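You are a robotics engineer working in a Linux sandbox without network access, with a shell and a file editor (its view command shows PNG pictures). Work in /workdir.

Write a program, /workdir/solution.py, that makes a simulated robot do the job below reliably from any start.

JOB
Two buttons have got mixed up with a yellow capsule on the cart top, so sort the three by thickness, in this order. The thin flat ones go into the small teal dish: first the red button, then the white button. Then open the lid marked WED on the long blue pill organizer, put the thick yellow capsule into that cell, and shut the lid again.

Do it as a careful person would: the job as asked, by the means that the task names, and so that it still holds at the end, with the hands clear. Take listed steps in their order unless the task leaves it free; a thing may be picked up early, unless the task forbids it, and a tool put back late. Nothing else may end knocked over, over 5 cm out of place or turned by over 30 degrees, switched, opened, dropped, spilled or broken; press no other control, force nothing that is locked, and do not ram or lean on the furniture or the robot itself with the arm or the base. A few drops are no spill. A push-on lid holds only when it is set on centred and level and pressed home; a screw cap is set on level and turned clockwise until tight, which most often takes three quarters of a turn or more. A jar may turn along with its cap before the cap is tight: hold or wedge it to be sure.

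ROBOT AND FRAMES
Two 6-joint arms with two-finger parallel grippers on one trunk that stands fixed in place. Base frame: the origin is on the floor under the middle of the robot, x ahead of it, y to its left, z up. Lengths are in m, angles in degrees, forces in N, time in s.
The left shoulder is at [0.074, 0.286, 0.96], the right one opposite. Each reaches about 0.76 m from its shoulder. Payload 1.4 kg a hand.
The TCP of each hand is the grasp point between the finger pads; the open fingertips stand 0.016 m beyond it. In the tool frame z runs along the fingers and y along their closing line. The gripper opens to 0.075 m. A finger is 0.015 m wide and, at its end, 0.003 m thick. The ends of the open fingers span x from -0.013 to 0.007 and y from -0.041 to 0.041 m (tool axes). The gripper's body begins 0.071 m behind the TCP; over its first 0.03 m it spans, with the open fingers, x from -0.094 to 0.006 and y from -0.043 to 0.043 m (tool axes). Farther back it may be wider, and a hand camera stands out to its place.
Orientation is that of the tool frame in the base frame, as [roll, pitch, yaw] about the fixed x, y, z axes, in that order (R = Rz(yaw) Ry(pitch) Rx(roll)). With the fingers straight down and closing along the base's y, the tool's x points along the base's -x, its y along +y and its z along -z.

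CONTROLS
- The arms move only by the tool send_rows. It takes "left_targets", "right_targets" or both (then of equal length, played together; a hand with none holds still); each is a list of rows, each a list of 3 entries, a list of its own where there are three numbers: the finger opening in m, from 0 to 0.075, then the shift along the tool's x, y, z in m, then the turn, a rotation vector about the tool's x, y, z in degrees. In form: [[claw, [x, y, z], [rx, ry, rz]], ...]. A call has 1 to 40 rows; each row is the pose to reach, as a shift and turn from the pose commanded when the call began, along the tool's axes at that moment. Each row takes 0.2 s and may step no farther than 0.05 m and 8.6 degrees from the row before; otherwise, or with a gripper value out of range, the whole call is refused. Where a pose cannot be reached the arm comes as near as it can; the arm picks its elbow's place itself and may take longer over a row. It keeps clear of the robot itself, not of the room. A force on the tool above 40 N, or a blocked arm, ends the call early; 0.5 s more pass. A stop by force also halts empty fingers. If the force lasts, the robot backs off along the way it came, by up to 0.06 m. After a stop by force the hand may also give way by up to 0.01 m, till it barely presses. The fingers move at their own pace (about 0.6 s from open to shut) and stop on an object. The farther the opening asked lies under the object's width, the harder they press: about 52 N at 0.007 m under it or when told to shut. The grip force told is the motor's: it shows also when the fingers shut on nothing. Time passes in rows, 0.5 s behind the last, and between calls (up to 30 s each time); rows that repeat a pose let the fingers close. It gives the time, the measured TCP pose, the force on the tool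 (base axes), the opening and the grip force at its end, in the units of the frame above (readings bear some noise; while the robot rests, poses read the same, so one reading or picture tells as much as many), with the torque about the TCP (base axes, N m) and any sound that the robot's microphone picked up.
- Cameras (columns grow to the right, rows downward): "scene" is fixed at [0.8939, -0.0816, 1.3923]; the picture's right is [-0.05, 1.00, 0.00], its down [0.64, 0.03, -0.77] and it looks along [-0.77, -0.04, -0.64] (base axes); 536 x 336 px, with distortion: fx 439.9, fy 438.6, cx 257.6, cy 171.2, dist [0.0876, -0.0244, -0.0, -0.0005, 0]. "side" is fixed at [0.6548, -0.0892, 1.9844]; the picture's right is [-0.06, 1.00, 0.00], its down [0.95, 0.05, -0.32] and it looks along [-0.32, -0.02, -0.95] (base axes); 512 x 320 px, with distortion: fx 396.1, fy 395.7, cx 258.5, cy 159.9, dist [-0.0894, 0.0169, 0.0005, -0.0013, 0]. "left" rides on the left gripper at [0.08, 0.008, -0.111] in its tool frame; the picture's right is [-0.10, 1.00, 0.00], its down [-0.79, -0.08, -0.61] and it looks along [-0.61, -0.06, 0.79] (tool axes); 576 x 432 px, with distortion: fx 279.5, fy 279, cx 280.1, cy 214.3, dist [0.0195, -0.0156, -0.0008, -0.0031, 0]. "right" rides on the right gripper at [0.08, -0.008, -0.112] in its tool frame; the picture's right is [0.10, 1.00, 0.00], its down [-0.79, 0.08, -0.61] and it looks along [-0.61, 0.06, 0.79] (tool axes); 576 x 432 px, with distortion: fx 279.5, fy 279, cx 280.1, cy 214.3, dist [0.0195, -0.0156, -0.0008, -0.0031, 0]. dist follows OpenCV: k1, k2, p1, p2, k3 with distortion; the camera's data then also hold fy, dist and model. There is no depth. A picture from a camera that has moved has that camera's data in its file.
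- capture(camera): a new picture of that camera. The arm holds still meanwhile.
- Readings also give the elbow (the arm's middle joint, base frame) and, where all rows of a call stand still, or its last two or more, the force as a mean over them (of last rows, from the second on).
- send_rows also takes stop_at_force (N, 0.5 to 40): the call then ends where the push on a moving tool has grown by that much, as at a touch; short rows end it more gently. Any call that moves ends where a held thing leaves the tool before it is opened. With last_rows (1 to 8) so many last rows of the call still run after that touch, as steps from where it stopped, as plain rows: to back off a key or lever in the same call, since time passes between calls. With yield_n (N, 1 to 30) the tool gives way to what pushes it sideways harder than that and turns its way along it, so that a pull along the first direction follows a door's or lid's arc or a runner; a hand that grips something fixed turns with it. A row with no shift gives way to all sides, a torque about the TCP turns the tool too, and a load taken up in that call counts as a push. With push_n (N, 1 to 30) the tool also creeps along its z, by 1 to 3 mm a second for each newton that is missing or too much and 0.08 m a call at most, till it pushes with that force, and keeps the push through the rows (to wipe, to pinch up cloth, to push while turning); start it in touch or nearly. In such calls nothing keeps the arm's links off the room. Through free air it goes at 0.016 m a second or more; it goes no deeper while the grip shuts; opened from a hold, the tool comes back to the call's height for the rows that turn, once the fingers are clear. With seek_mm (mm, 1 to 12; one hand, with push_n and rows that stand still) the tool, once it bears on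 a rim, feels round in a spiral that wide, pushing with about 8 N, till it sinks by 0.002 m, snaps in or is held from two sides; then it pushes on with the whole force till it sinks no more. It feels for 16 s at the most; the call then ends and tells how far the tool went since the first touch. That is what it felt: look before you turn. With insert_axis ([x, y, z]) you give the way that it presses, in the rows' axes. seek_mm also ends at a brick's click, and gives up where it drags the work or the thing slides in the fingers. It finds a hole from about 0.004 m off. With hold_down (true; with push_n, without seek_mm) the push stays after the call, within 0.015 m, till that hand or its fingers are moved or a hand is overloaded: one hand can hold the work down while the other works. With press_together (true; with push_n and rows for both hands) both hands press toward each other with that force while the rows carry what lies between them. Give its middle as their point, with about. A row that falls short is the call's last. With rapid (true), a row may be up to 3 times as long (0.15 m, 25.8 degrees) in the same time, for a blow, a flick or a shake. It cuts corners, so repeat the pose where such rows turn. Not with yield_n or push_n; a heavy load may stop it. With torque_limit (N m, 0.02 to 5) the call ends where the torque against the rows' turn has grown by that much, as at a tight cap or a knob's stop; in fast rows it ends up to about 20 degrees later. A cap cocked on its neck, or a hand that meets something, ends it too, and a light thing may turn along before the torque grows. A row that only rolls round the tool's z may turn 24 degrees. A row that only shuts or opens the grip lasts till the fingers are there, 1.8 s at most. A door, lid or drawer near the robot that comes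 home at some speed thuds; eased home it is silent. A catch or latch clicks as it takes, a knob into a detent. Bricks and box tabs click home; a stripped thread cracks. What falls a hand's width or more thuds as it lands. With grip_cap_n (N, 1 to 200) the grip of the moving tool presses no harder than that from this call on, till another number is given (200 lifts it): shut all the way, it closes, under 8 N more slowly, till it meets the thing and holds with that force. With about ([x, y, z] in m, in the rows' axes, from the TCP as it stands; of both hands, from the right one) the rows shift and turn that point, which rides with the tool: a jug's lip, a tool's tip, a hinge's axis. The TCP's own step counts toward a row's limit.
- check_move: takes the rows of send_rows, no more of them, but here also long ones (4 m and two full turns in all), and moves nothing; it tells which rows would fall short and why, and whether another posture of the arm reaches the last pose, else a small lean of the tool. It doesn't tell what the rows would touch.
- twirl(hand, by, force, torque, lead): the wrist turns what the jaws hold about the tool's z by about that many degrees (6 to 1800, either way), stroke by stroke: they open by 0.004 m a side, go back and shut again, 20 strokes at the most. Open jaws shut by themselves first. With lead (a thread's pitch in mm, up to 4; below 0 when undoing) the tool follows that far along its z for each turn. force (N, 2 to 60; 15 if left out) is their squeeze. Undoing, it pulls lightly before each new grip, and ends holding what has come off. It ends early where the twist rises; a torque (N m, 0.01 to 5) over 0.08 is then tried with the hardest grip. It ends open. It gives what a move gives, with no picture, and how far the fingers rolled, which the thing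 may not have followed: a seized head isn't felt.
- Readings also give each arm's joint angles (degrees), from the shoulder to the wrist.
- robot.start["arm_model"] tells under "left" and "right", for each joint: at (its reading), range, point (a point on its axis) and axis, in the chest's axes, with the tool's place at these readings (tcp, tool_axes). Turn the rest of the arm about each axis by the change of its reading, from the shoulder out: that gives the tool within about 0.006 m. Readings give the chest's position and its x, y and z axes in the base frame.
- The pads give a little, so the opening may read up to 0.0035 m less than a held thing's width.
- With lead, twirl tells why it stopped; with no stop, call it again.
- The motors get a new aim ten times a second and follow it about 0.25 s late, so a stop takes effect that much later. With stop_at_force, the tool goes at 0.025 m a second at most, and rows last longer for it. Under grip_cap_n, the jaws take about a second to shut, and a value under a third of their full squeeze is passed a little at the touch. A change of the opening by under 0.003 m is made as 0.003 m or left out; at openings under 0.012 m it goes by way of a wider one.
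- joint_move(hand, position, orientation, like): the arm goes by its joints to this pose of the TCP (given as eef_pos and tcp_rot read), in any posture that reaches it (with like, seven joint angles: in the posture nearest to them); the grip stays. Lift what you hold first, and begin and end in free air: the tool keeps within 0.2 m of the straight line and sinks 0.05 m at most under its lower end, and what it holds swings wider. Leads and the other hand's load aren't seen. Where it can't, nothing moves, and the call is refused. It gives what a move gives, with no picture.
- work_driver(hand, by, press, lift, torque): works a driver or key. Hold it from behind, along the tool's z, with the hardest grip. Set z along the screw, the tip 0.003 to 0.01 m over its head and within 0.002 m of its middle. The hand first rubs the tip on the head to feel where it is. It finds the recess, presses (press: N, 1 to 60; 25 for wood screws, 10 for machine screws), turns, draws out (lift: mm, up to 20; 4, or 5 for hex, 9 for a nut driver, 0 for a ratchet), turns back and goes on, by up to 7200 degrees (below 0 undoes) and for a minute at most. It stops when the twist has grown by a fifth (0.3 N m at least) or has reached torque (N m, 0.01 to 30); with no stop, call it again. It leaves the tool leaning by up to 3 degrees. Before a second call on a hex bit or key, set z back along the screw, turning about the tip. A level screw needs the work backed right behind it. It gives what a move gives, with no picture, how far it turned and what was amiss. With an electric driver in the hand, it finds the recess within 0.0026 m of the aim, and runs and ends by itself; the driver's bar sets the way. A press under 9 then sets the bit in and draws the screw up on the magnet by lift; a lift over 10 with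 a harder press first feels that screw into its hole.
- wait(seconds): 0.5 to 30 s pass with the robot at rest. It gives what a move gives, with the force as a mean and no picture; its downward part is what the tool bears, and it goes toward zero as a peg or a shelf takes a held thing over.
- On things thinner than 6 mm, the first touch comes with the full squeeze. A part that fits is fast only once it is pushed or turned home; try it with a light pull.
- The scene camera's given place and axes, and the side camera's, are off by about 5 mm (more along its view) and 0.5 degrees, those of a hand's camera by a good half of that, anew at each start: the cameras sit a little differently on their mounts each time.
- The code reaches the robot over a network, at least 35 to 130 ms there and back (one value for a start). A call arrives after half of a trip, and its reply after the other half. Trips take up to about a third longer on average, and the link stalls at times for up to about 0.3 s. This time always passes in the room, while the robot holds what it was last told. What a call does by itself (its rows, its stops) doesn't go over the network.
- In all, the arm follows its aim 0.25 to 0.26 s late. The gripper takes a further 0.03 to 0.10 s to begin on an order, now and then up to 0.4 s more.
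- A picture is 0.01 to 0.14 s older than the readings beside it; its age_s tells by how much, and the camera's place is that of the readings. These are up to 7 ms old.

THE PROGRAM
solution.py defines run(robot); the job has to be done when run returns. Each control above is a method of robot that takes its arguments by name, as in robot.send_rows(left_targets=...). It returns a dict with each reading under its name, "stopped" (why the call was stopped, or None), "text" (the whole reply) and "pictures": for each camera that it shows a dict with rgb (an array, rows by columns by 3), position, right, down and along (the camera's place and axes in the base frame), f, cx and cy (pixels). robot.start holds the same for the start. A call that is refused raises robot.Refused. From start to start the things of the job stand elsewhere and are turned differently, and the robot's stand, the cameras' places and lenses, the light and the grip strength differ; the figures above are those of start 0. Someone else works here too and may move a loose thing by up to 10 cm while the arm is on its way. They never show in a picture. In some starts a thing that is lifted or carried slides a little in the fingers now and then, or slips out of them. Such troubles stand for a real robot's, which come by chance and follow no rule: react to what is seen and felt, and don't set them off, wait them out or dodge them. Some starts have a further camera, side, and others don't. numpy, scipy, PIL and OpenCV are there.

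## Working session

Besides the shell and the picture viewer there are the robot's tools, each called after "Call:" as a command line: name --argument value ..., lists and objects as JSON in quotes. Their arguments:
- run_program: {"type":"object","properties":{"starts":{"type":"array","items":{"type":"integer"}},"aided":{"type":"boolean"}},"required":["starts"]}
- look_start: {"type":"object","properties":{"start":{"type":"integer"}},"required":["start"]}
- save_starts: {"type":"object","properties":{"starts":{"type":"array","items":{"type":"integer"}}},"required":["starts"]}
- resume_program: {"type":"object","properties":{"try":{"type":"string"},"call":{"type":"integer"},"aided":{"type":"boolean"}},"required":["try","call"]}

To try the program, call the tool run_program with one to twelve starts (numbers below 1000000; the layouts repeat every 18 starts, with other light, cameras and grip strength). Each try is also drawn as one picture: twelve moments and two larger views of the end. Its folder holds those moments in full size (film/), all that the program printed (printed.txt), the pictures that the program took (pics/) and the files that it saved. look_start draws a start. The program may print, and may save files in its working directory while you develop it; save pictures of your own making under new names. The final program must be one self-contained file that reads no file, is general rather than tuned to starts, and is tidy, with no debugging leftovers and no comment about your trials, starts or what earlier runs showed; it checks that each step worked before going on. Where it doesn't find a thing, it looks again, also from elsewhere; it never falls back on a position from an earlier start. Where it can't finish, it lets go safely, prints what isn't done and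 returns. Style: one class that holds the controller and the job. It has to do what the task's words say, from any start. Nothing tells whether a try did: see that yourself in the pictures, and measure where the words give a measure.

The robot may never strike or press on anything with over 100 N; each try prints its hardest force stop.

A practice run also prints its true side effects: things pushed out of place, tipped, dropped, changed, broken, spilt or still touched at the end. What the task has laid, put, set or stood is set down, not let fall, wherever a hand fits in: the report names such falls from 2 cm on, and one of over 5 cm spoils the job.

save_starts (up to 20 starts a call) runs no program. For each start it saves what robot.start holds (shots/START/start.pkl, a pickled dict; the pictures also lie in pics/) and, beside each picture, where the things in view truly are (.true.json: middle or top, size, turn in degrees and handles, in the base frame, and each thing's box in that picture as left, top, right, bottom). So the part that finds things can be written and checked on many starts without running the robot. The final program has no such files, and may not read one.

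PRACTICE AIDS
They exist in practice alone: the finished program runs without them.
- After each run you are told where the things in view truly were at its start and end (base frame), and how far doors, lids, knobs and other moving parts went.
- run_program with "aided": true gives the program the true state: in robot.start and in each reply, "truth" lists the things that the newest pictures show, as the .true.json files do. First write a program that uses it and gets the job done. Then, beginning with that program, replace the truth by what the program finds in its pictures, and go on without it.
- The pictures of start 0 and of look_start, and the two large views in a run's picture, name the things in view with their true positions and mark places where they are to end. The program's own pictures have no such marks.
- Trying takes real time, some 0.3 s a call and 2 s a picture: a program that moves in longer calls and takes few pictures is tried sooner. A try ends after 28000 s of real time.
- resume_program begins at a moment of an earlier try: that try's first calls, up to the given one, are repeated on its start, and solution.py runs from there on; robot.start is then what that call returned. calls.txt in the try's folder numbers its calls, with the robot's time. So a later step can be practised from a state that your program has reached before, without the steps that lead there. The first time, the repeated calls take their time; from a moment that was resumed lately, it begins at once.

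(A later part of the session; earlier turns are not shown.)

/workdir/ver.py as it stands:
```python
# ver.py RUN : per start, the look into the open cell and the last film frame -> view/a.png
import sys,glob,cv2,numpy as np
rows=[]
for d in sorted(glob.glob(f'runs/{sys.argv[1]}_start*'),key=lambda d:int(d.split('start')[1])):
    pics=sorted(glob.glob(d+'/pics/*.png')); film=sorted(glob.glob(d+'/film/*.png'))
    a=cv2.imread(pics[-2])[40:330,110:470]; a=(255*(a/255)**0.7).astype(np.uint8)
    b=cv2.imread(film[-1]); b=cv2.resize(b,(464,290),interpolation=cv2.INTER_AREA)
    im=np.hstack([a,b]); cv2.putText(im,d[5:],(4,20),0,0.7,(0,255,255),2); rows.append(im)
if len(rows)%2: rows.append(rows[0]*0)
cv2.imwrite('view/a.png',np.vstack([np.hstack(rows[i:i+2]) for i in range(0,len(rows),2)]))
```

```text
truly, parts that move: morning pill organizer wednesday lid turns from 0 (shut) to 110 (open) degrees: -0 at the start, -0 to -0 on the way, -0 at the end; microwave power dial turns from 0 (shut) to 180 (open) degrees: 180 at the start, 180 to 180 on the way, 180 at the end; microwave timer turns from 0 (shut) to 200 (open) degrees: 0 at the start, 0 to 0 on the way, 0 at the end; morning pill organizer saturday lid turns from 0 (shut) to 110 (open) degrees: -0 at the start, -0 to -0 on the way, -0 at the end; morning pill organizer sunday lid turns from 0 (shut) to 110 (open) degrees: -0 at the start, -0 to -0 on the way, -0 at the end; morning pill organizer monday lid turns from 0 (shut) to 110 (open) degrees: -0 at the start, -0 to -0 on the way, -0 at the end; morning pill organizer tuesday lid turns from 0 (shut) to 110 (open) degrees: -0 at the start, -0 to -0 on the way, -0 at the end; morning pill organizer friday lid turns from 0 (shut) to 110 (open) degrees: -0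 at the start, -0 to -0 on the way, -0 at the end
Stopped, as the red button couldn't be moved. Not done: put the red button into the dish, put the white button into the dish, open the WED lid, put the capsule into the WED cell, shut the WED lid.

start 45: the program ran to its end; ended at 400 s after 180 calls; force stops 1, the hardest at 40 N; side effects: none; picture: runs/046_start45/film.png
truly, at the start (base frame, m): coat button middle [0.369, 0.093, 0.802], turned -37.0 degrees; pill dish middle [0.458, -0.117, 0.81], turned 81.0 degrees; coat button middle [0.364, -0.086, 0.802], turned -10.0 degrees; morning pill organizer wednesday lid middle [0.421, 0.12, 0.826], turned to -0.0 degrees (shut 0.0, open 110.0); fish oil capsule middle [0.359, 0.178, 0.805], turned -10.0 degrees; morning pill organizer wednesday cell top [0.426, 0.12, 0.804], turned -90.0 degrees; morning pill organizer tuesday lid middle [0.421, 0.156, 0.826], turned to -0.0 degrees (shut 0.0, open 110.0); morning pill organizer monday lid middle [0.421, 0.191, 0.826], turned to -0.0 degrees (shut 0.0, open 110.0); morning pill organizer sunday lid middle [0.421, 0.227, 0.826], turned to -0.0 degrees (shut 0.0, open 110.0); morning pill organizer thursday lid middle [0.421, 0.084, 0.826], turned to -0.0 degrees (shut 0.0, open 110.0); morning pill organizer middle [0.426, 0.12, 0.812], turned -90.0 degrees; morning pill organizer friday lid middle [0.421, 0.048, 0.826], turned to -0.0 degrees (shut 0.0, open 110.0); morning pill organizer saturday lid middle [0.421, 0.013, 0.826], turned to -0.0 degrees (shut 0.0, open 110.0); microwave power dial middle [0.383, 0.42, 1.04], turned to 180.0 degrees (shut 0.0, open 180.0); microwave timer middle [0.383, 0.42, 0.93], turned to 0.0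 degrees (shut 0.0, open 200.0); cart leaf bracket middle [0.339, 0.434, 0.733], turned to 0.0 degrees (shut 0.0, open 90.0)
truly, at the end (base frame, m): coat button middle [0.475, -0.115, 0.807], turned -38.0 degrees; pill dish middle [0.458, -0.117, 0.81], turned 80.0 degrees; coat button middle [0.44, -0.118, 0.807], turned -10.0 degrees; morning pill organizer wednesday lid middle [0.426, 0.121, 0.826], turned to -0.0 degrees (shut 0.0, open 110.0); morning pill organizer wednesday cell top [0.431, 0.121, 0.804], turned -91.0 degrees; microwave power dial middle [0.383, 0.42, 1.04], turned to 180.0 degrees (shut 0.0, open 180.0); morning pill organizer sunday lid middle [0.428, 0.228, 0.826], turned to -0.0 degrees (shut 0.0, open 110.0); morning pill organizer monday lid middle [0.428, 0.192, 0.826], turned to -0.0 degrees (shut 0.0, open 110.0); morning pill organizer tuesday lid middle [0.427, 0.156, 0.826], turned to -0.0 degrees (shut 0.0, open 110.0); morning pill organizer middle [0.431, 0.121, 0.812], turned -91.0 degrees; morning pill organizer thursday lid middle [0.425, 0.085, 0.826], turned to -0.0 degrees (shut 0.0, open 110.0); cart leaf bracket middle [0.339, 0.434, 0.733], turned to 0.0 degrees (shut 0.0, open 90.0); morning pill organizer friday lid middle [0.424, 0.049, 0.826], turned to -0.0 degrees (shut 0.0, open 110.0); morning pill organizer saturday lid middle [0.423, 0.014, 0.826], turned to -0.0 degrees (shut 0.0, open 110.0); utensil carousel turntable middle [0.5, 0.568, 1.148], turned to 0.0 degrees (shut 0.0, open 360.0); microwave door middle [0.403, 0.676, 0.972], turned to 0.0 degrees (shut 0.0, open 100.0)
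truly, parts that move: morning pill organizer wednesday lid turns from 0 (shut) to 110 (open) degrees: -0 at the start, -0 to 106.4 on the way, -0 at the end; morning pill organizer tuesday lid turns from 0 (shut) to 110 (open) degrees: -0 at the start, -0 to -0 on the way, -0 at the end; morning pill organizer monday lid turns from 0 (shut) to 110 (open) degrees: -0 at the start, -0 to -0 on the way, -0 at the end; morning pill organizer sunday lid turns from 0 (shut) to 110 (open) degrees: -0 at the start, -0 to -0 on the way, -0 at the end; morning pill organizer thursday lid turns from 0 (shut) to 110 (open) degrees: -0 at the start, -0 to -0 on the way, -0 at the end; morning pill organizer friday lid turns from 0 (shut) to 110 (open) degrees: -0 at the start, -0 to -0 on the way, -0 at the end; morning pill organizer saturday lid turns from 0 (shut) to 110 (open) degrees: -0 at the start, -0 to -0 on the way, -0 at the end; microwave power dial turns from 0 (shut) to 180 (open) degrees: 180 at the start, 180 to 180 on the way, 180 at the end

start 46: the program ran to its end; ended at 409 s after 171 calls; force stops 0; side effects: none; picture: runs/046_start46/film.png
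truly, at the start (base frame, m): coat button middle [0.492, 0.002, 0.802], turned 95.0 degrees; pill dish middle [0.447, -0.148, 0.81], turned 38.0 degrees; coat button middle [0.367, -0.038, 0.802], turned -37.0 degrees; morning pill organizer wednesday lid middle [0.435, 0.07, 0.826], turned to -0.0 degrees (shut 0.0, open 110.0); fish oil capsule middle [0.384, 0.165, 0.805], turned 162.0 degrees; morning pill organizer wednesday cell top [0.44, 0.07, 0.804], turned -90.0 degrees; morning pill organizer sunday lid middle [0.435, 0.177, 0.826], turned to -0.0 degrees (shut 0.0, open 110.0); morning pill organizer monday lid middle [0.435, 0.141, 0.826], turned to -0.0 degrees (shut 0.0, open 110.0); microwave timer middle [0.383, 0.37, 0.93], turned to 0.0 degrees (shut 0.0, open 200.0); morning pill organizer tuesday lid middle [0.435, 0.106, 0.826], turned to -0.0 degrees (shut 0.0, open 110.0); morning pill organizer saturday lid middle [0.435, -0.037, 0.826], turned to -0.0 degrees (shut 0.0, open 110.0); morning pill organizer thursday lid middle [0.435, 0.034, 0.826], turned to -0.0 degrees (shut 0.0, open 110.0); morning pill organizer middle [0.44, 0.07, 0.812], turned -90.0 degrees; morning pill organizer friday lid middle [0.435, -0.002, 0.826], turned to -0.0 degrees (shut 0.0, open 110.0); cart leaf bracket middle [0.339, 0.384, 0.733], turned to 0.0 degrees (shut 0.0, open 90.0); utensil carousel turntable middle [0.5, 0.518, 1.148], turned to 0.0 degrees (shut 0.0, open 360.0)
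truly, at the end (base frame, m): coat button middle [0.433, -0.148, 0.807], turned 96.0 degrees; pill dish middle [0.447, -0.148, 0.81], turned 38.0 degrees; coat button middle [0.468, -0.143, 0.807], turned -23.0 degrees; morning pill organizer wednesday lid middle [0.439, 0.072, 0.826], turned to -0.0 degrees (shut 0.0, open 110.0); morning pill organizer wednesday cell top [0.444, 0.072, 0.804], turned -91.0 degrees; morning pill organizer sunday lid middle [0.441, 0.179, 0.826], turned to -0.0 degrees (shut 0.0, open 110.0); cart leaf bracket middle [0.339, 0.384, 0.733], turned to 0.0 degrees (shut 0.0, open 90.0); morning pill organizer monday lid middle [0.44, 0.143, 0.826], turned to -0.0 degrees (shut 0.0, open 110.0); morning pill organizer tuesday lid middle [0.44, 0.107, 0.826], turned to -0.0 degrees (shut 0.0, open 110.0); morning pill organizer middle [0.444, 0.072, 0.812], turned -91.0 degrees; morning pill organizer saturday lid middle [0.438, -0.036, 0.826], turned to -0.0 degrees (shut 0.0, open 110.0); morning pill organizer thursday lid middle [0.439, 0.036, 0.826], turned to -0.0 degrees (shut 0.0, open 110.0); morning pill organizer friday lid middle [0.438, 0.0, 0.826], turned to -0.0 degrees (shut 0.0, open 110.0); microwave door middle [0.403, 0.626, 0.972], turned to 0.0 degrees (shut 0.0, open 100.0); utensil carousel turntable middle [0.5, 0.518, 1.148], turned to 0.0 degrees (shut 0.0, open 360.0); microwave middle [0.591, 0.57, 0.967], turned -90.0 degrees
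truly, parts that move: morning pill organizer wednesday lid turns from 0 (shut) to 110 (open) degrees: -0 at the start, -0 to 105.7 on the way, -0 at the end; morning pill organizer sunday lid turns from 0 (shut) to 110 (open) degrees: -0 at the start, -0 to -0 on the way, -0 at the end; morning pill organizer monday lid turns from 0 (shut) to 110 (open) degrees: -0 at the start, -0 to -0 on the way, -0 at the end; microwave timer turns from 0 (shut) to 200 (open) degrees: 0 at the start, 0 to 0 on the way, 0 at the end; morning pill organizer tuesday lid turns from 0 (shut) to 110 (open) degrees: -0 at the start, -0 to -0 on the way, -0 at the end; morning pill organizer saturday lid turns from 0 (shut) to 110 (open) degrees: -0 at the start, -0 to -0 on the way, -0 at the end; morning pill organizer thursday lid turns from 0 (shut) to 110 (open) degrees: -0 at the start, -0 to -0 on the way, -0 at the end; morning pill organizer friday lid turns from 0 (shut) to 110 (open) degrees: -0 at the start, -0 to -0 on the way, -0 at the end

start 47: the program ran to its end; ended at 409 s after 167 calls; force stops 0; side effects: none; picture: runs/046_start47/film.png
truly, at the start (base frame, m): coat button middle [0.39, 0.104, 0.802], turned 83.0 degrees; pill dish middle [0.405, -0.16, 0.81], turned -120.0 degrees; coat button middle [0.387, -0.053, 0.802], turned -30.0 degrees; morning pill organizer wednesday lid middle [0.442, 0.07, 0.826], turned to -0.0 degrees (shut 0.0, open 110.0); fish oil capsule middle [0.354, 0.134, 0.805], turned 91.0 degrees; morning pill organizer wednesday cell top [0.447, 0.07, 0.804], turned -90.0 degrees; microwave timer middle [0.383, 0.37, 0.93], turned to 0.0 degrees (shut 0.0, open 200.0); morning pill organizer sunday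 lid middle [0.442, 0.177, 0.826], turned to -0.0 degrees (shut 0.0, open 110.0); morning pill organizer monday lid middle [0.442, 0.141, 0.826], turned to -0.0 degrees (shut 0.0, open 110.0); morning pill organizer tuesday lid middle [0.442, 0.106, 0.826], turned to -0.0 degrees (shut 0.0, open 110.0); morning pill organizer saturday lid middle [0.442, -0.037, 0.826], turned to -0.0 degrees (shut 0.0, open 110.0); morning pill organizer thursday lid middle [0.442, 0.034, 0.826], turned to -0.0 degrees (shut 0.0, open 110.0); morning pill organizer middle [0.447, 0.07, 0.812], turned -90.0 degrees; morning pill organizer friday lid middle [0.442, -0.002, 0.826], turned to -0.0 degrees (shut 0.0, open 110.0); cart leaf bracket middle [0.339, 0.384, 0.733], turned to 0.0 degrees (shut 0.0, open 90.0); utensil carousel turntable middle [0.5, 0.518, 1.148], turned to 0.0 degrees (shut 0.0, open 360.0)
truly, at the end (base frame, m): coat button middle [0.426, -0.157, 0.807], turned 82.0 degrees; pill dish middle [0.406, -0.16, 0.81], turned -120.0 degrees; coat button middle [0.392, -0.161, 0.807], turned -28.0 degrees; morning pill organizer wednesday lid middle [0.446, 0.071, 0.826], turned to -0.0 degrees (shut 0.0, open 110.0); fish oil capsule middle [0.455, 0.069, 0.809], turned 15.0 degrees; morning pill organizer wednesday cell top [0.451, 0.071, 0.804], turned -91.0 degrees; morning pill organizer sunday lid middle [0.448, 0.178, 0.826], turned to -0.0 degrees (shut 0.0, open 110.0); cart leaf bracket middle [0.339, 0.384, 0.733], turned to 0.0 degrees (shut 0.0, open 90.0); morning pill organizer monday lid middle [0.447, 0.142, 0.826], turned to -0.0 degrees (shut 0.0, open 110.0); morning pill organizer tuesday lid middle [0.446, 0.107, 0.826], turned to -0.0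 degrees (shut 0.0, open 110.0); morning pill organizer middle [0.451, 0.071, 0.812], turned -91.0 degrees; morning pill organizer thursday lid middle [0.445, 0.035, 0.826], turned to -0.0 degrees (shut 0.0, open 110.0); morning pill organizer saturday lid middle [0.444, -0.036, 0.826], turned to -0.0 degrees (shut 0.0, open 110.0); morning pill organizer friday lid middle [0.445, -0.001, 0.826], turned to -0.0 degrees (shut 0.0, open 110.0); utensil carousel turntable middle [0.5, 0.518, 1.148], turned to 0.0 degrees (shut 0.0, open 360.0); microwave middle [0.591, 0.57, 0.967], turned -90.0 degrees
truly, parts that move: morning pill organizer wednesday lid turns from 0 (shut) to 110 (open) degrees: -0 at the start, -0 to 104.1 on the way, -0 at the end; microwave timer turns from 0 (shut) to 200 (open) degrees: 0 at the start, 0 to 0 on the way, 0 at the end; morning pill organizer sunday lid turns from 0 (shut) to 110 (open) degrees: -0 at the start, -0 to -0 on the way, -0 at the end; morning pill organizer monday lid turns from 0 (shut) to 110 (open) degrees: -0 at the start, -0 to -0 on the way, -0 at the end; morning pill organizer tuesday lid turns from 0 (shut) to 110 (open) degrees: -0 at the start, -0 to -0 on the way, -0 at the end; morning pill organizer saturday lid turns from 0 (shut) to 110 (open) degrees: -0 at the start, -0 to -0 on the way, -0 at the end; morning pill organizer thursday lid turns from 0 (shut) to 110 (open) degrees: -0 at the start, -0 to -0 on the way, -0 at the end; morning pill organizer friday lid turns from 0 (shut) to 110 (open) degrees: -0 at the start, -0 to -0 on the way, -0 at the end

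start 48: the program ran to its end; ended at 406 s after 170 calls; force stops 0; side effects: none; picture: runs/046_start48/film.png
truly, at the start (base frame, m): coat button middle [0.422, 0.063, 0.802], turned 50.0 degrees; pill dish middle [0.53, -0.143, 0.81], turned -47.0 degrees; coat button middle [0.406, -0.043, 0.802], turned 170.0 degrees; morning pill organizer wednesday lid middle [0.473, 0.07, 0.826], turned to -0.0 degrees (shut 0.0, open 110.0); fish oil capsule middle [0.409, 0.145, 0.805], turned -62.0 degrees; morning pill organizer wednesday cell top [0.478, 0.07, 0.804], turned -90.0 degrees; microwave power dial middle [0.433, 0.37, 1.04], turned to 180.0 degrees (shut 0.0, open 180.0); microwave timer middle [0.433, 0.37, 0.93], turned to 0.0 degrees (shut 0.0, open 200.0); microwave door middle [0.453, 0.626, 0.972], turned to 0.0 degrees (shut 0.0, open 100.0); morning pill organizer saturday lid middle [0.473, -0.037, 0.826], turned to -0.0 degrees (shut 0.0, open 110.0); morning pill organizer friday lid middle [0.473, -0.002, 0.826], turned to -0.0 degrees (shut 0.0, open 110.0); morning pill organizer thursday lid middle [0.473, 0.034, 0.826], turned to -0.0 degrees (shut 0.0, open 110.0); cart leaf bracket middle [0.389, 0.384, 0.733], turned to 0.0 degrees (shut 0.0, open 90.0); utensil carousel turntable middle [0.55, 0.518, 1.148], turned to 0.0 degrees (shut 0.0, open 360.0); morning pill organizer middle [0.478, 0.07, 0.812], turned -90.0 degrees; morning pill organizer tuesday lid middle [0.473, 0.106, 0.826], turned to -0.0 degrees (shut 0.0, open 110.0)
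truly, at the end (base frame, m): coat button middle [0.553, -0.143, 0.807], turned 47.0 degrees; pill dish middle [0.53, -0.143, 0.81], turned -47.0 degrees; coat button middle [0.519, -0.143, 0.807], turned 169.0 degrees; morning pill organizer wednesday lid middle [0.479, 0.07, 0.826], turned to -0.0 degrees (shut 0.0, open 110.0); fish oil capsule middle [0.481, 0.07, 0.809], turned -9.0 degrees; morning pill organizer wednesday cell top [0.484, 0.07, 0.804], turned -92.0 degrees; microwave timer middle [0.433, 0.37, 0.93], turned to 0.0 degrees (shut 0.0, open 200.0); microwave power dial middle [0.433, 0.37, 1.04], turned to 180.0 degrees (shut 0.0, open 180.0); morning pill organizer sunday lid middle [0.483, 0.177, 0.826], turned to -0.0 degrees (shut 0.0, open 110.0); cart leaf bracket middle [0.389, 0.384, 0.733], turned to 0.0 degrees (shut 0.0, open 90.0); morning pill organizer monday lid middle [0.482, 0.142, 0.826], turned to -0.0 degrees (shut 0.0, open 110.0); morning pill organizer tuesday lid middle [0.48, 0.106, 0.826], turned to -0.0 degrees (shut 0.0, open 110.0); morning pill organizer middle [0.484, 0.07, 0.812], turned -92.0 degrees; morning pill organizer saturday lid middle [0.476, -0.037, 0.826], turned to -0.0 degrees (shut 0.0, open 110.0); morning pill organizer thursday lid middle [0.478, 0.035, 0.826], turned to -0.0 degrees (shut 0.0, open 110.0); morning pill organizer friday lid middle [0.477, -0.001, 0.826], turned to -0.0 degrees (shut 0.0, open 110.0)
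truly, parts that move: morning pill organizer wednesday lid turns from 0 (shut) to 110 (open) degrees: -0 at the start, -0 to 105.7 on the way, -0 at the end; microwave power dial turns from 0 (shut) to 180 (open) degrees: 180 at the start, 180 to 180 on the way, 180 at the end; microwave timer turns from 0 (shut) to 200 (open) degrees: 0 at the start, 0 to 0 on the way, 0 at the end; microwave door turns from 0 (shut) to 100 (open) degrees: 0 at the start, 0 to 0 on the way, 0 at the end; morning pill organizer saturday lid turns from 0 (shut) to 110 (open) degrees: -0 at the start, -0 to -0 on the way, -0 at the end; morning pill organizer friday lid turns from 0 (shut) to 110 (open) degrees: -0 at the start, -0 to -0 on the way, -0 at the end; morning pill organizer thursday lid turns from 0 (shut) to 110 (open) degrees: -0 at the start, -0 to 0.1 on the way, -0 at the end; cart leaf bracket turns from 0 (shut) to 90 (open) degrees: 0 at the start, 0 to 0 on the way, 0 at the end

start 49: the program ran to its end; ended at 446 s after 186 calls; force stops 0; side effects: none; picture: runs/046_start49/film.png
truly, at the start (base frame, m): coat button middle [0.425, 0.043, 0.802], turned -52.0 degrees; pill dish middle [0.495, -0.109, 0.81], turned 78.0 degrees; coat button middle [0.367, -0.085, 0.802], turned -178.0 degrees; morning pill organizer wednesday lid middle [0.497, 0.12, 0.826], turned to -0.0 degrees (shut 0.0, open 110.0); fish oil capsule middle [0.397, 0.105, 0.805], turned 53.0 degrees; morning pill organizer wednesday cell top [0.502, 0.12, 0.804], turned -90.0 degrees; microwave timer middle [0.383, 0.42, 0.93], turned to 0.0 degrees (shut 0.0, open 200.0); morning pill organizer monday lid middle [0.497, 0.191, 0.826], turned to -0.0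 degrees (shut 0.0, open 110.0); morning pill organizer tuesday lid middle [0.497, 0.156, 0.826], turned to -0.0 degrees (shut 0.0, open 110.0); morning pill organizer sunday lid middle [0.497, 0.227, 0.826], turned to -0.0 degrees (shut 0.0, open 110.0); morning pill organizer thursday lid middle [0.497, 0.084, 0.826], turned to -0.0 degrees (shut 0.0, open 110.0); morning pill organizer saturday lid middle [0.497, 0.013, 0.826], turned to -0.0 degrees (shut 0.0, open 110.0); morning pill organizer middle [0.502, 0.12, 0.812], turned -90.0 degrees; morning pill organizer friday lid middle [0.497, 0.048, 0.826], turned to -0.0 degrees (shut 0.0, open 110.0); cart leaf bracket middle [0.339, 0.434, 0.733], turned to 0.0 degrees (shut 0.0, open 90.0)
truly, at the end (base frame, m): coat button middle [0.482, -0.11, 0.807], turned -52.0 degrees; pill dish middle [0.495, -0.109, 0.81], turned 78.0 degrees; coat button middle [0.51, -0.111, 0.807], turned -178.0 degrees; morning pill organizer wednesday lid middle [0.501, 0.121, 0.826], turned to -0.0 degrees (shut 0.0, open 110.0); fish oil capsule middle [0.509, 0.117, 0.809], turned -42.0 degrees; morning pill organizer wednesday cell top [0.506, 0.121, 0.804], turned -91.0 degrees; cart leaf bracket middle [0.339, 0.434, 0.733], turned to 0.0 degrees (shut 0.0, open 90.0); morning pill organizer sunday lid middle [0.502, 0.228, 0.826], turned to -0.0 degrees (shut 0.0, open 110.0); morning pill organizer monday lid middle [0.502, 0.193, 0.826], turned to -0.0 degrees (shut 0.0, open 110.0); morning pill organizer tuesday lid middle [0.501, 0.157, 0.826], turned to -0.0 degrees (shut 0.0, open 110.0); morning pill organizer middle [0.506, 0.121, 0.812], turned -91.0 degrees; morning pill organizer thursday lid middle [0.5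, 0.085, 0.826], turned to -0.0 degrees (shut 0.0, open 110.0); morning pill organizer friday lid middle [0.5, 0.05, 0.826], turned to -0.0 degrees (shut 0.0, open 110.0); morning pill organizer saturday lid middle [0.499, 0.014, 0.826], turned to -0.0 degrees (shut 0.0, open 110.0); utensil carousel turntable middle [0.5, 0.568, 1.148], turned to 0.0 degrees (shut 0.0, open 360.0); microwave door middle [0.403, 0.676, 0.972], turned to 0.0 degrees (shut 0.0, open 100.0)
truly, parts that move: morning pill organizer wednesday lid turns from 0 (shut) to 110 (open) degrees: -0 at the start, -0 to 106.8 on the way, -0 at the end; microwave timer turns from 0 (shut) to 200 (open) degrees: 0 at the start, 0 to 0 on the way, 0 at the end; morning pill organizer monday lid turns from 0 (shut) to 110 (open) degrees: -0 at the start, -0 to -0 on the way, -0 at the end; morning pill organizer tuesday lid turns from 0 (shut) to 110 (open) degrees: -0 at the start, -0 to -0 on the way, -0 at the end; morning pill organizer sunday lid turns from 0 (shut) to 110 (open) degrees: -0 at the start, -0 to -0 on the way, -0 at the end; morning pill organizer thursday lid turns from 0 (shut) to 110 (open) degrees: -0 at the start, -0 to -0 on the way, -0 at the end; morning pill organizer saturday lid turns from 0 (shut) to 110 (open) degrees: -0 at the start, -0 to -0 on the way, -0 at the end; morning pill organizer friday lid turns from 0 (shut) to 110 (open) degrees: -0 at the start, -0 to -0 on the way, -0 at the end

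start 50: the program ran to its end; ended at 461 s after 197 calls; force stops 0; side effects: none; picture: runs/046_start50/film.png
truly, at the start (base frame, m): coat button middle [0.37, -0.097, 0.802], turned -134.0 degrees; pill dish middle [0.47, -0.213, 0.81], turned 0.0 degrees; coat button middle [0.382, -0.186, 0.802], turned 93.0 degrees; morning pill organizer wednesday lid middle [0.465, -0.023, 0.826], turned to -0.0 degrees (shut 0.0, open 110.0); fish oil capsule middle [0.38, -0.044, 0.805], turned -148.0 degrees; morning pill organizer wednesday cell top [0.47, -0.023, 0.804], turned -90.0 degrees; morning pill organizer saturday lid middle [0.465, -0.13, 0.826], turned to -0.0 degrees (shut 0.0, open 110.0); morning pill organizer sunday lid middle [0.465, 0.084, 0.826], turned to -0.0 degrees (shut 0.0, open 110.0); morning pill organizer friday lid middle [0.465, -0.095, 0.826], turned to -0.0 degrees (shut 0.0, open 110.0); morning pill organizer monday lid middle [0.465, 0.048, 0.826], turned to -0.0 degrees (shut 0.0, open 110.0); microwave timer middle [0.383, 0.32, 0.93], turned to 0.0 degrees (shut 0.0, open 200.0); morning pill organizer tuesday lid middle [0.465, 0.013, 0.826], turned to -0.0 degrees (shut 0.0, open 110.0); morning pill organizer thursday lid middle [0.465, -0.059, 0.826], turned to -0.0 degrees (shut 0.0, open 110.0); morning pill organizer middle [0.47, -0.023, 0.812], turned -90.0 degrees; cart leaf bracket middle [0.339, 0.334, 0.733], turned to 0.0 degrees (shut 0.0, open 90.0); lid middle [0.75, -0.233, 1.01], turned 90.0 degrees
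truly, at the end (base frame, m): coat button middle [0.454, -0.215, 0.807], turned -134.0 degrees; pill dish middle [0.47, -0.213, 0.81], turned 0.0 degrees; coat button middle [0.485, -0.21, 0.807], turned 111.0 degrees; morning pill organizer wednesday lid middle [0.47, -0.023, 0.826], turned to -0.0 degrees (shut 0.0, open 110.0); fish oil capsule middle [0.474, -0.028, 0.809], turned 159.0 degrees; morning pill organizer wednesday cell top [0.475, -0.023, 0.804], turned -92.0 degrees; cart leaf bracket middle [0.339, 0.334, 0.733], turned to 0.0 degrees (shut 0.0, open 90.0); morning pill organizer saturday lid middle [0.467, -0.13, 0.826], turned to -0.0 degrees (shut 0.0, open 110.0); morning pill organizer friday lid middle [0.468, -0.094, 0.826], turned to -0.0 degrees (shut 0.0, open 110.0); morning pill organizer sunday lid middle [0.474, 0.084, 0.826], turned to -0.0 degrees (shut 0.0, open 110.0); morning pill organizer thursday lid middle [0.469, -0.059, 0.826], turned to -0.0 degrees (shut 0.0, open 110.0); morning pill organizer monday lid middle [0.473, 0.049, 0.826], turned to -0.0 degrees (shut 0.0, open 110.0); morning pill organizer middle [0.475, -0.023, 0.812], turned -92.0 degrees; morning pill organizer tuesday lid middle [0.471, 0.013, 0.826], turned to -0.0 degrees (shut 0.0, open 110.0); microwave middle [0.591, 0.52, 0.967], turned -90.0 degrees; cart drop leaf middle [0.315, 0.3, 0.539], turned to -0.0 degrees (shut 0.0, open 90.0)
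truly, parts that move: morning pill organizer wednesday lid turns from 0 (shut) to 110 (open) degrees: -0 at the start, -0 to 109.1 on the way, -0 at the end; morning pill organizer saturday lid turns from 0 (shut) to 110 (open) degrees: -0 at the start, -0 to -0 on the way, -0 at the end; morning pill organizer sunday lid turns from 0 (shut) to 110 (open) degrees: -0 at the start, -0 to -0 on the way, -0 at the end; morning pill organizer friday lid turns from 0 (shut) to 110 (open) degrees: -0 at the start, -0 to -0 on the way, -0 at the end; morning pill organizer monday lid turns from 0 (shut) to 110 (open) degrees: -0 at the start, -0 to -0 on the way, -0 at the end; microwave timer turns from 0 (shut) to 200 (open) degrees: 0 at the start, 0 to 0 on the way, 0 at the end; morning pill organizer tuesday lid turns from 0 (shut) to 110 (open) degrees: -0 at the start, -0 to -0 on the way, -0 at the end; morning pill organizer thursday lid turns from 0 (shut) to 110 (open) degrees: -0 at the start, -0 to -0 on the way, -0 at the end

start 51: the program ran to its end; ended at 468 s after 203 calls; force stops 0; side effects: none; picture: runs/046_start51/film.png
truly, at the start (base frame, m): coat button middle [0.416, 0.039, 0.802], turned -47.0 degrees; pill dish middle [0.503, -0.131, 0.81], turned -8.0 degrees; coat button middle [0.413, -0.108, 0.802], turned -169.0 degrees; morning pill organizer wednesday lid middle [0.515, 0.103, 0.826], turned to -0.0 degrees (shut 0.0, open 110.0); fish oil capsule middle [0.456, 0.081, 0.805], turned -164.0 degrees; morning pill organizer wednesday cell top [0.52, 0.103, 0.804], turned -90.0 degrees; microwave power dial middle [0.433, 0.37, 1.04], turned to 180.0 degrees (shut 0.0, open 180.0); microwave timer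 middle [0.433, 0.37, 0.93], turned to 0.0 degrees (shut 0.0, open 200.0); morning pill organizer tuesday lid middle [0.515, 0.139, 0.826], turned to -0.0 degrees (shut 0.0, open 110.0); morning pill organizer monday lid middle [0.515, 0.174, 0.826], turned to -0.0 degrees (shut 0.0, open 110.0); morning pill organizer sunday lid middle [0.515, 0.21, 0.826], turned to -0.0 degrees (shut 0.0, open 110.0); morning pill organizer thursday lid middle [0.515, 0.067, 0.826], turned to -0.0 degrees (shut 0.0, open 110.0); morning pill organizer middle [0.52, 0.103, 0.812], turned -90.0 degrees; morning pill organizer friday lid middle [0.515, 0.031, 0.826], turned to -0.0 degrees (shut 0.0, open 110.0); morning pill organizer saturday lid middle [0.515, -0.004, 0.826], turned to -0.0 degrees (shut 0.0, open 110.0); cart leaf bracket middle [0.389, 0.384, 0.733], turned to 0.0 degrees (shut 0.0, open 90.0)
truly, at the end (base frame, m): coat button middle [0.486, -0.132, 0.807], turned -47.0 degrees; pill dish middle [0.503, -0.131, 0.81], turned -8.0 degrees; coat button middle [0.517, -0.132, 0.807], turned -171.0 degrees; morning pill organizer wednesday lid middle [0.522, 0.102, 0.826], turned to -0.0 degrees (shut 0.0, open 110.0); morning pill organizer wednesday cell top [0.527, 0.102, 0.804], turned -93.0 degrees; microwave timer middle [0.433, 0.37, 0.93], turned to 0.0 degrees (shut 0.0, open 200.0); microwave power dial middle [0.433, 0.37, 1.04], turned to 180.0 degrees (shut 0.0, open 180.0); cart leaf bracket middle [0.389, 0.384, 0.733], turned to 0.0 degrees (shut 0.0, open 90.0); morning pill organizer sunday lid middle [0.528, 0.209, 0.826], turned to -0.0 degrees (shut 0.0, open 110.0); morning pill organizer monday lid middle [0.526, 0.173, 0.826], turned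 to -0.0 degrees (shut 0.0, open 110.0); morning pill organizer tuesday lid middle [0.524, 0.138, 0.826], turned to -0.0 degrees (shut 0.0, open 110.0); morning pill organizer middle [0.527, 0.102, 0.812], turned -93.0 degrees; morning pill organizer thursday lid middle [0.521, 0.066, 0.826], turned to -0.0 degrees (shut 0.0, open 110.0); morning pill organizer friday lid middle [0.519, 0.031, 0.826], turned to -0.0 degrees (shut 0.0, open 110.0); morning pill organizer saturday lid middle [0.517, -0.005, 0.826], turned to -0.0 degrees (shut 0.0, open 110.0); microwave door middle [0.453, 0.626, 0.972], turned to 0.0 degrees (shut 0.0, open 100.0)
truly, parts that move: morning pill organizer wednesday lid turns from 0 (shut) to 110 (open) degrees: -0 at the start, -0 to 108.5 on the way, -0 at the end; microwave power dial turns from 0 (shut) to 180 (open) degrees: 180 at the start, 180 to 180 on the way, 180 at the end; microwave timer turns from 0 (shut) to 200 (open) degrees: 0 at the start, 0 to 0 on the way, 0 at the end; morning pill organizer tuesday lid turns from 0 (shut) to 110 (open) degrees: -0 at the start, -0 to -0 on the way, -0 at the end; morning pill organizer monday lid turns from 0 (shut) to 110 (open) degrees: -0 at the start, -0 to -0 on the way, -0 at the end; morning pill organizer sunday lid turns from 0 (shut) to 110 (open) degrees: -0 at the start, -0 to -0 on the way, -0 at the end; morning pill organizer thursday lid turns from 0 (shut) to 110 (open) degrees: -0 at the start, -0 to -0 on the way, -0 at the end; morning pill organizer friday lid turns from 0 (shut) to 110 (open) degrees: -0 at the start, -0 to -0 on the way, -0 at the end

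start 52: the program ran to its end; ended at 406 s after 170 calls; force stops 0; side effects: none; picture: runs/046_start52/film.png
truly, at the start (base frame, m): coat button middle [0.458, 0.04, 0.802], turned -12.0 degrees; pill dish middle [0.533, -0.215, 0.81], turned 16.0 degrees; coat button middle [0.434, -0.13, 0.802], turned -117.0 degrees; morning pill organizer wednesday lid middle [0.515, 0.075, 0.826], turned to -0.0 degrees (shut 0.0, open 110.0); fish oil capsule middle [0.416, 0.123, 0.805], turned 26.0 degrees; morning pill organizer wednesday cell top [0.52, 0.075, 0.804], turned -90.0 degrees; microwave power dial middle [0.433, 0.32, 1.04], turned to 180.0 degrees (shut 0.0, open 180.0); microwave timer middle [0.433, 0.32, 0.93], turned to 0.0 degrees (shut 0.0, open 200.0); morning pill organizer sunday lid middle [0.515, 0.182, 0.826], turned to -0.0 degrees (shut 0.0, open 110.0); morning pill organizer monday lid middle [0.515, 0.146, 0.826], turned to -0.0 degrees (shut 0.0, open 110.0); morning pill organizer tuesday lid middle [0.515, 0.111, 0.826], turned to -0.0 degrees (shut 0.0, open 110.0); morning pill organizer saturday lid middle [0.515, -0.032, 0.826], turned to -0.0 degrees (shut 0.0, open 110.0); morning pill organizer friday lid middle [0.515, 0.003, 0.826], turned to -0.0 degrees (shut 0.0, open 110.0); morning pill organizer thursday lid middle [0.515, 0.039, 0.826], turned to -0.0 degrees (shut 0.0, open 110.0); morning pill organizer middle [0.52, 0.075, 0.812], turned -90.0 degrees; cart leaf bracket middle [0.389, 0.334, 0.733], turned to 0.0 degrees (shut 0.0, open 90.0)
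truly, at the end (base frame, m): coat button middle [0.552, -0.217, 0.807], turned -11.0 degrees; pill dish middle [0.533, -0.218, 0.81], turned 17.0 degrees; coat button middle [0.517, -0.218, 0.807], turned -116.0 degrees; morning pill organizer wednesday lid middle [0.519, 0.075, 0.826], turned to -0.0 degrees (shut 0.0, open 110.0); fish oil capsule middle [0.536, 0.07, 0.809], turned -45.0 degrees; morning pill organizer wednesday cell top [0.524, 0.075, 0.804], turned -91.0 degrees; microwave timer middle [0.433, 0.32, 0.93], turned to 0.0 degrees (shut 0.0, open 200.0); cart leaf bracket middle [0.389, 0.334, 0.733], turned to 0.0 degrees (shut 0.0, open 90.0); morning pill organizer sunday lid middle [0.522, 0.182, 0.826], turned to -0.0 degrees (shut 0.0, open 110.0); morning pill organizer monday lid middle [0.521, 0.147, 0.826], turned to -0.0 degrees (shut 0.0, open 110.0); morning pill organizer tuesday lid middle [0.52, 0.111, 0.826], turned to -0.0 degrees (shut 0.0, open 110.0); microwave door middle [0.453, 0.576, 0.972], turned to 0.0 degrees (shut 0.0, open 100.0); morning pill organizer middle [0.524, 0.075, 0.812], turned -91.0 degrees; morning pill organizer thursday lid middle [0.519, 0.04, 0.826], turned to -0.0 degrees (shut 0.0, open 110.0); morning pill organizer saturday lid middle [0.517, -0.032, 0.826], turned to -0.0 degrees (shut 0.0, open 110.0); morning pill organizer friday lid middle [0.518, 0.004, 0.826], turned to -0.0 degrees (shut 0.0, open 110.0)
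truly, parts that move: morning pill organizer wednesday lid turns from 0 (shut) to 110 (open) degrees: -0 at the start, -0 to 105.3 on the way, -0 at the end; microwave power dial turns from 0 (shut) to 180 (open) degrees: 180 at the start, 180 to 180 on the way, 180 at the end; microwave timer turns from 0 (shut) to 200 (open) degrees: 0 at the start, 0 to 0 on the way, 0 at the end; morning pill organizer sunday lid turns from 0 (shut) to 110 (open) degrees: -0 at the start, -0 to -0 on the way, -0 at the end; morning pill organizer monday lid turns from 0 (shut) to 110 (open) degrees: -0 at the start, -0 to -0 on the way, -0 at the end; morning pill organizer tuesday lid turns from 0 (shut) to 110 (open) degrees: -0 at the start, -0 to -0 on the way, -0 at the end; morning pill organizer saturday lid turns from 0 (shut) to 110 (open) degrees: -0 at the start, -0 to -0 on the way, -0 at the end; morning pill organizer friday lid turns from 0 (shut) to 110 (open) degrees: -0 at the start, -0 to -0 on the way, -0 at the end

start 53: the program ran to its end; ended at 598 s after 250 calls; force stops 0; side effects: none; picture: runs/046_start53/film.png
truly, at the start (base frame, m): coat button middle [0.39, 0.004, 0.802], turned 67.0 degrees; pill dish middle [0.568, -0.217, 0.81], turned 80.0 degrees; coat button middle [0.372, -0.065, 0.802], turned 68.0 degrees; morning pill organizer wednesday lid middle [0.444, 0.02, 0.826], turned to -0.0 degrees (shut 0.0, open 110.0); fish oil capsule middle [0.394, 0.097, 0.805], turned 33.0 degrees; morning pill organizer wednesday cell top [0.449, 0.02, 0.804], turned -90.0 degrees; microwave power dial middle [0.383, 0.32, 1.04], turned to 180.0 degrees (shut 0.0, open 180.0); microwave timer middle [0.383,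 0.32, 0.93], turned to 0.0 degrees (shut 0.0, open 200.0); morning pill organizer sunday lid middle [0.444, 0.127, 0.826], turned to -0.0 degrees (shut 0.0, open 110.0); morning pill organizer monday lid middle [0.444, 0.091, 0.826], turned to -0.0 degrees (shut 0.0, open 110.0); morning pill organizer tuesday lid middle [0.444, 0.056, 0.826], turned to -0.0 degrees (shut 0.0, open 110.0); morning pill organizer saturday lid middle [0.444, -0.087, 0.826], turned to -0.0 degrees (shut 0.0, open 110.0); morning pill organizer friday lid middle [0.444, -0.052, 0.826], turned to -0.0 degrees (shut 0.0, open 110.0); morning pill organizer middle [0.449, 0.02, 0.812], turned -90.0 degrees; morning pill organizer thursday lid middle [0.444, -0.016, 0.826], turned to -0.0 degrees (shut 0.0, open 110.0); cart leaf bracket middle [0.339, 0.334, 0.733], turned to 0.0 degrees (shut 0.0, open 90.0)
truly, at the end (base frame, m): coat button middle [0.59, -0.215, 0.807], turned 76.0 degrees; pill dish middle [0.568, -0.216, 0.81], turned 80.0 degrees; coat button middle [0.553, -0.218, 0.807], turned 67.0 degrees; morning pill organizer wednesday lid middle [0.465, 0.011, 0.826], turned to -0.0 degrees (shut 0.0, open 110.0); morning pill organizer wednesday cell top [0.47, 0.01, 0.804], turned -94.0 degrees; microwave power dial middle [0.383, 0.32, 1.04], turned to 180.0 degrees (shut 0.0, open 180.0); cart leaf bracket middle [0.339, 0.334, 0.733], turned to 0.0 degrees (shut 0.0, open 90.0); morning pill organizer sunday lid middle [0.471, 0.118, 0.826], turned to -0.0 degrees (shut 0.0, open 110.0); morning pill organizer saturday lid middle [0.458, -0.096, 0.826], turned to -0.0 degrees (shut 0.0, open 110.0); morning pill organizer monday lid middle [0.469, 0.082, 0.826],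 turned to -0.0 degrees (shut 0.0, open 110.0); microwave door middle [0.403, 0.576, 0.972], turned to 0.0 degrees (shut 0.0, open 100.0); morning pill organizer friday lid middle [0.46, -0.061, 0.826], turned to -0.0 degrees (shut 0.0, open 110.0); morning pill organizer tuesday lid middle [0.467, 0.046, 0.826], turned to -0.0 degrees (shut 0.0, open 110.0); utensil carousel turntable middle [0.5, 0.468, 1.148], turned to 0.0 degrees (shut 0.0, open 360.0); morning pill organizer thursday lid middle [0.462, -0.025, 0.826], turned to -0.0 degrees (shut 0.0, open 110.0); morning pill organizer middle [0.47, 0.01, 0.812], turned -94.0 degrees
truly, parts that move: morning pill organizer wednesday lid turns from 0 (shut) to 110 (open) degrees: -0 at the start, -0 to 110 on the way, -0 at the end; microwave power dial turns from 0 (shut) to 180 (open) degrees: 180 at the start, 180 to 180 on the way, 180 at the end; microwave timer turns from 0 (shut) to 200 (open) degrees: 0 at the start, 0 to 0 on the way, 0 at the end; morning pill organizer sunday lid turns from 0 (shut) to 110 (open) degrees: -0 at the start, -0 to -0 on the way, -0 at the end; morning pill organizer monday lid turns from 0 (shut) to 110 (open) degrees: -0 at the start, -0 to -0 on the way, -0 at the end; morning pill organizer tuesday lid turns from 0 (shut) to 110 (open) degrees: -0 at the start, -0 to -0 on the way, -0 at the end; morning pill organizer saturday lid turns from 0 (shut) to 110 (open) degrees: -0 at the start, -0 to -0 on the way, -0 at the end; morning pill organizer friday lid turns from 0 (shut) to 110 (open) degrees: -0 at the start, -0 to -0 on the way, -0 at the end
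```

```bash
cd /workdir; python3 ver.py 046; python3 -c "
import cv2; a=cv2.imread('view/a.png'); cv2.imwrite('view/a.png',cv2.resize(a,None,fx=.8,fy=.8,interpolation=cv2.INTER_AREA))"
```

```text
(no output)
```

View /workdir/view/a.png

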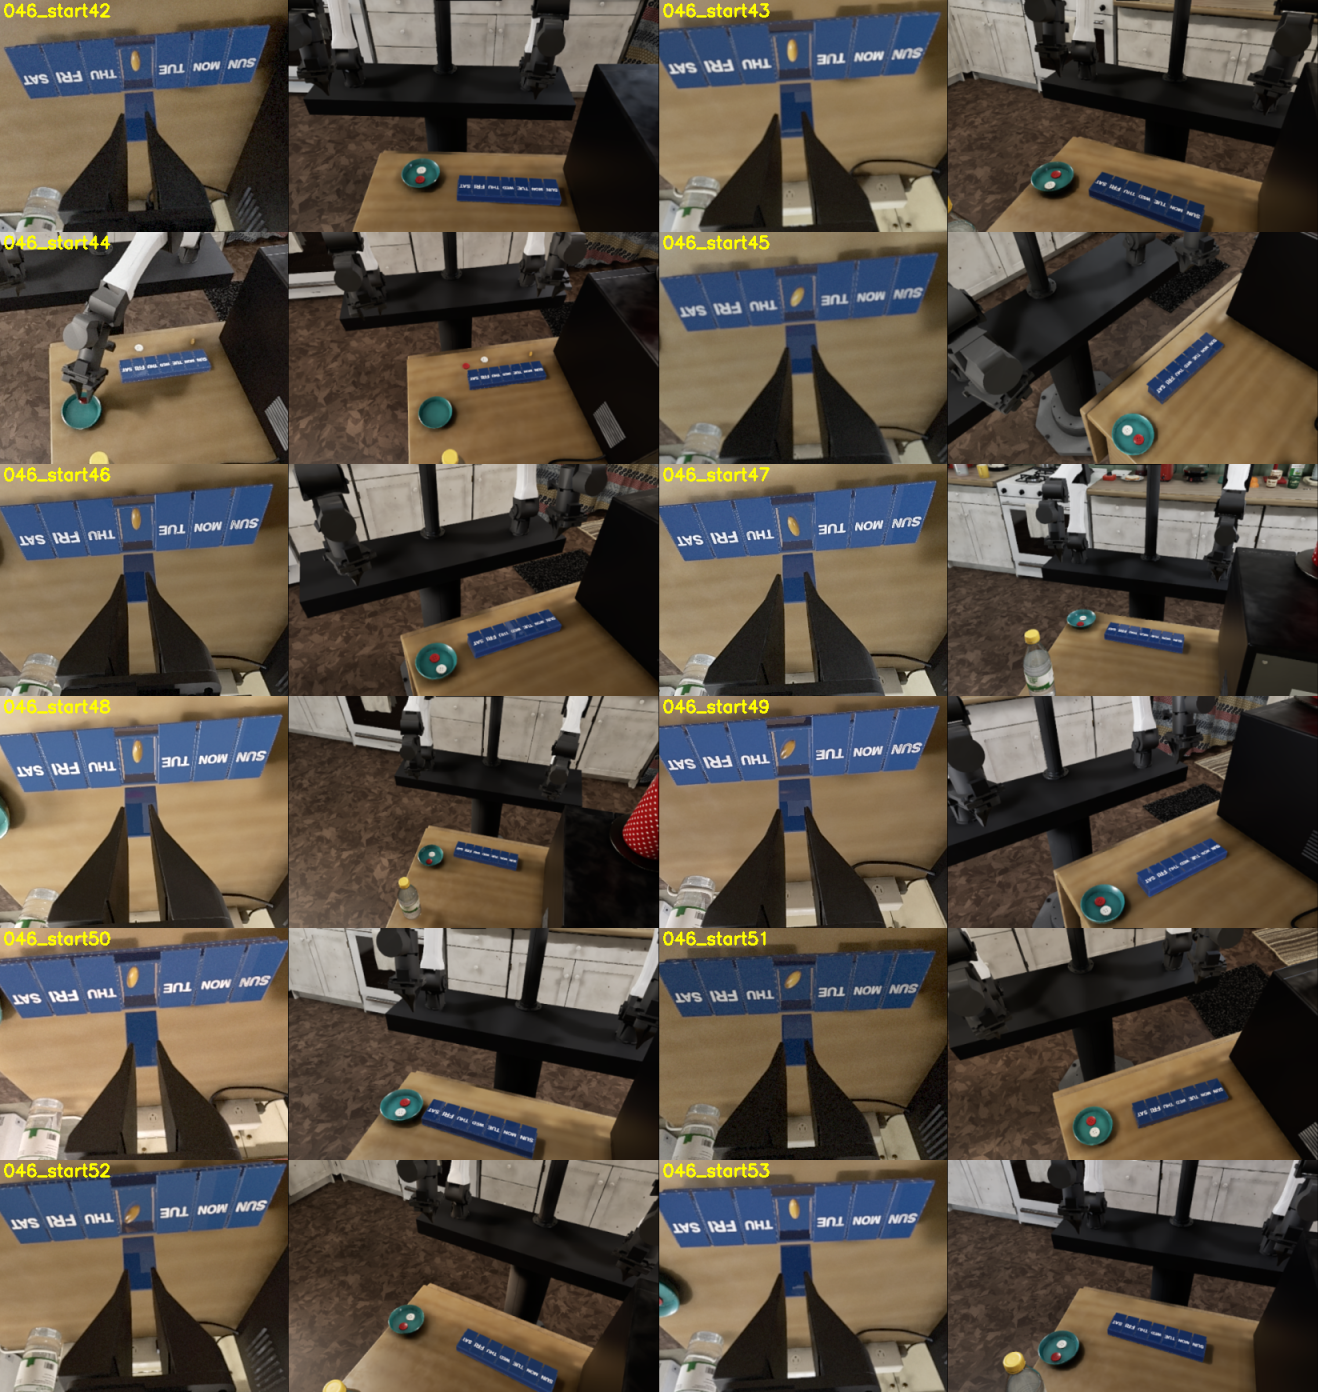

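View /workdir/runs/046_start44/film.png

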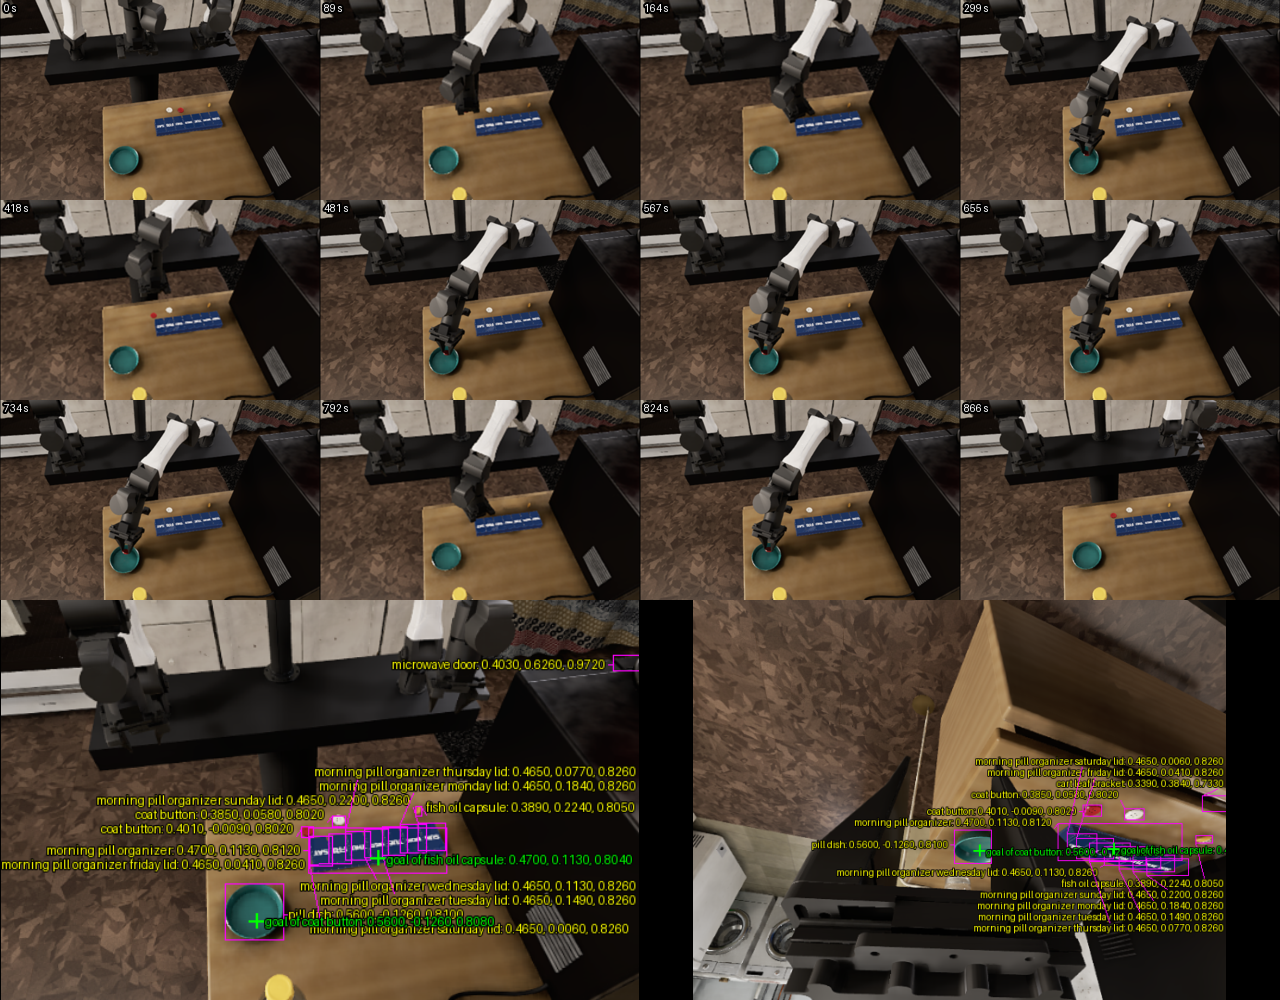

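```bash
cd /workdir && ./build.sh src/dev.py exp/all.py; ls runs/046_start44/pics/*.png | sed -n 14,24p | tr '\n' ' '; python3 m.py view/a.png 3 0.8 $(ls runs/046_start44/pics/*.png | sed -n 14,19p)
```

```text
runs/046_start44/pics/043_left.png runs/046_start44/pics/048_left.png runs/046_start44/pics/049_scene.png runs/046_start44/pics/052_left.png runs/046_start44/pics/053_scene.png runs/046_start44/pics/055_left.png runs/046_start44/pics/056_scene.png runs/046_start44/pics/058_left.png runs/046_start44/pics/059_scene.png runs/046_start44/pics/061_left.png runs/046_start44/pics/062_scene.png 
```

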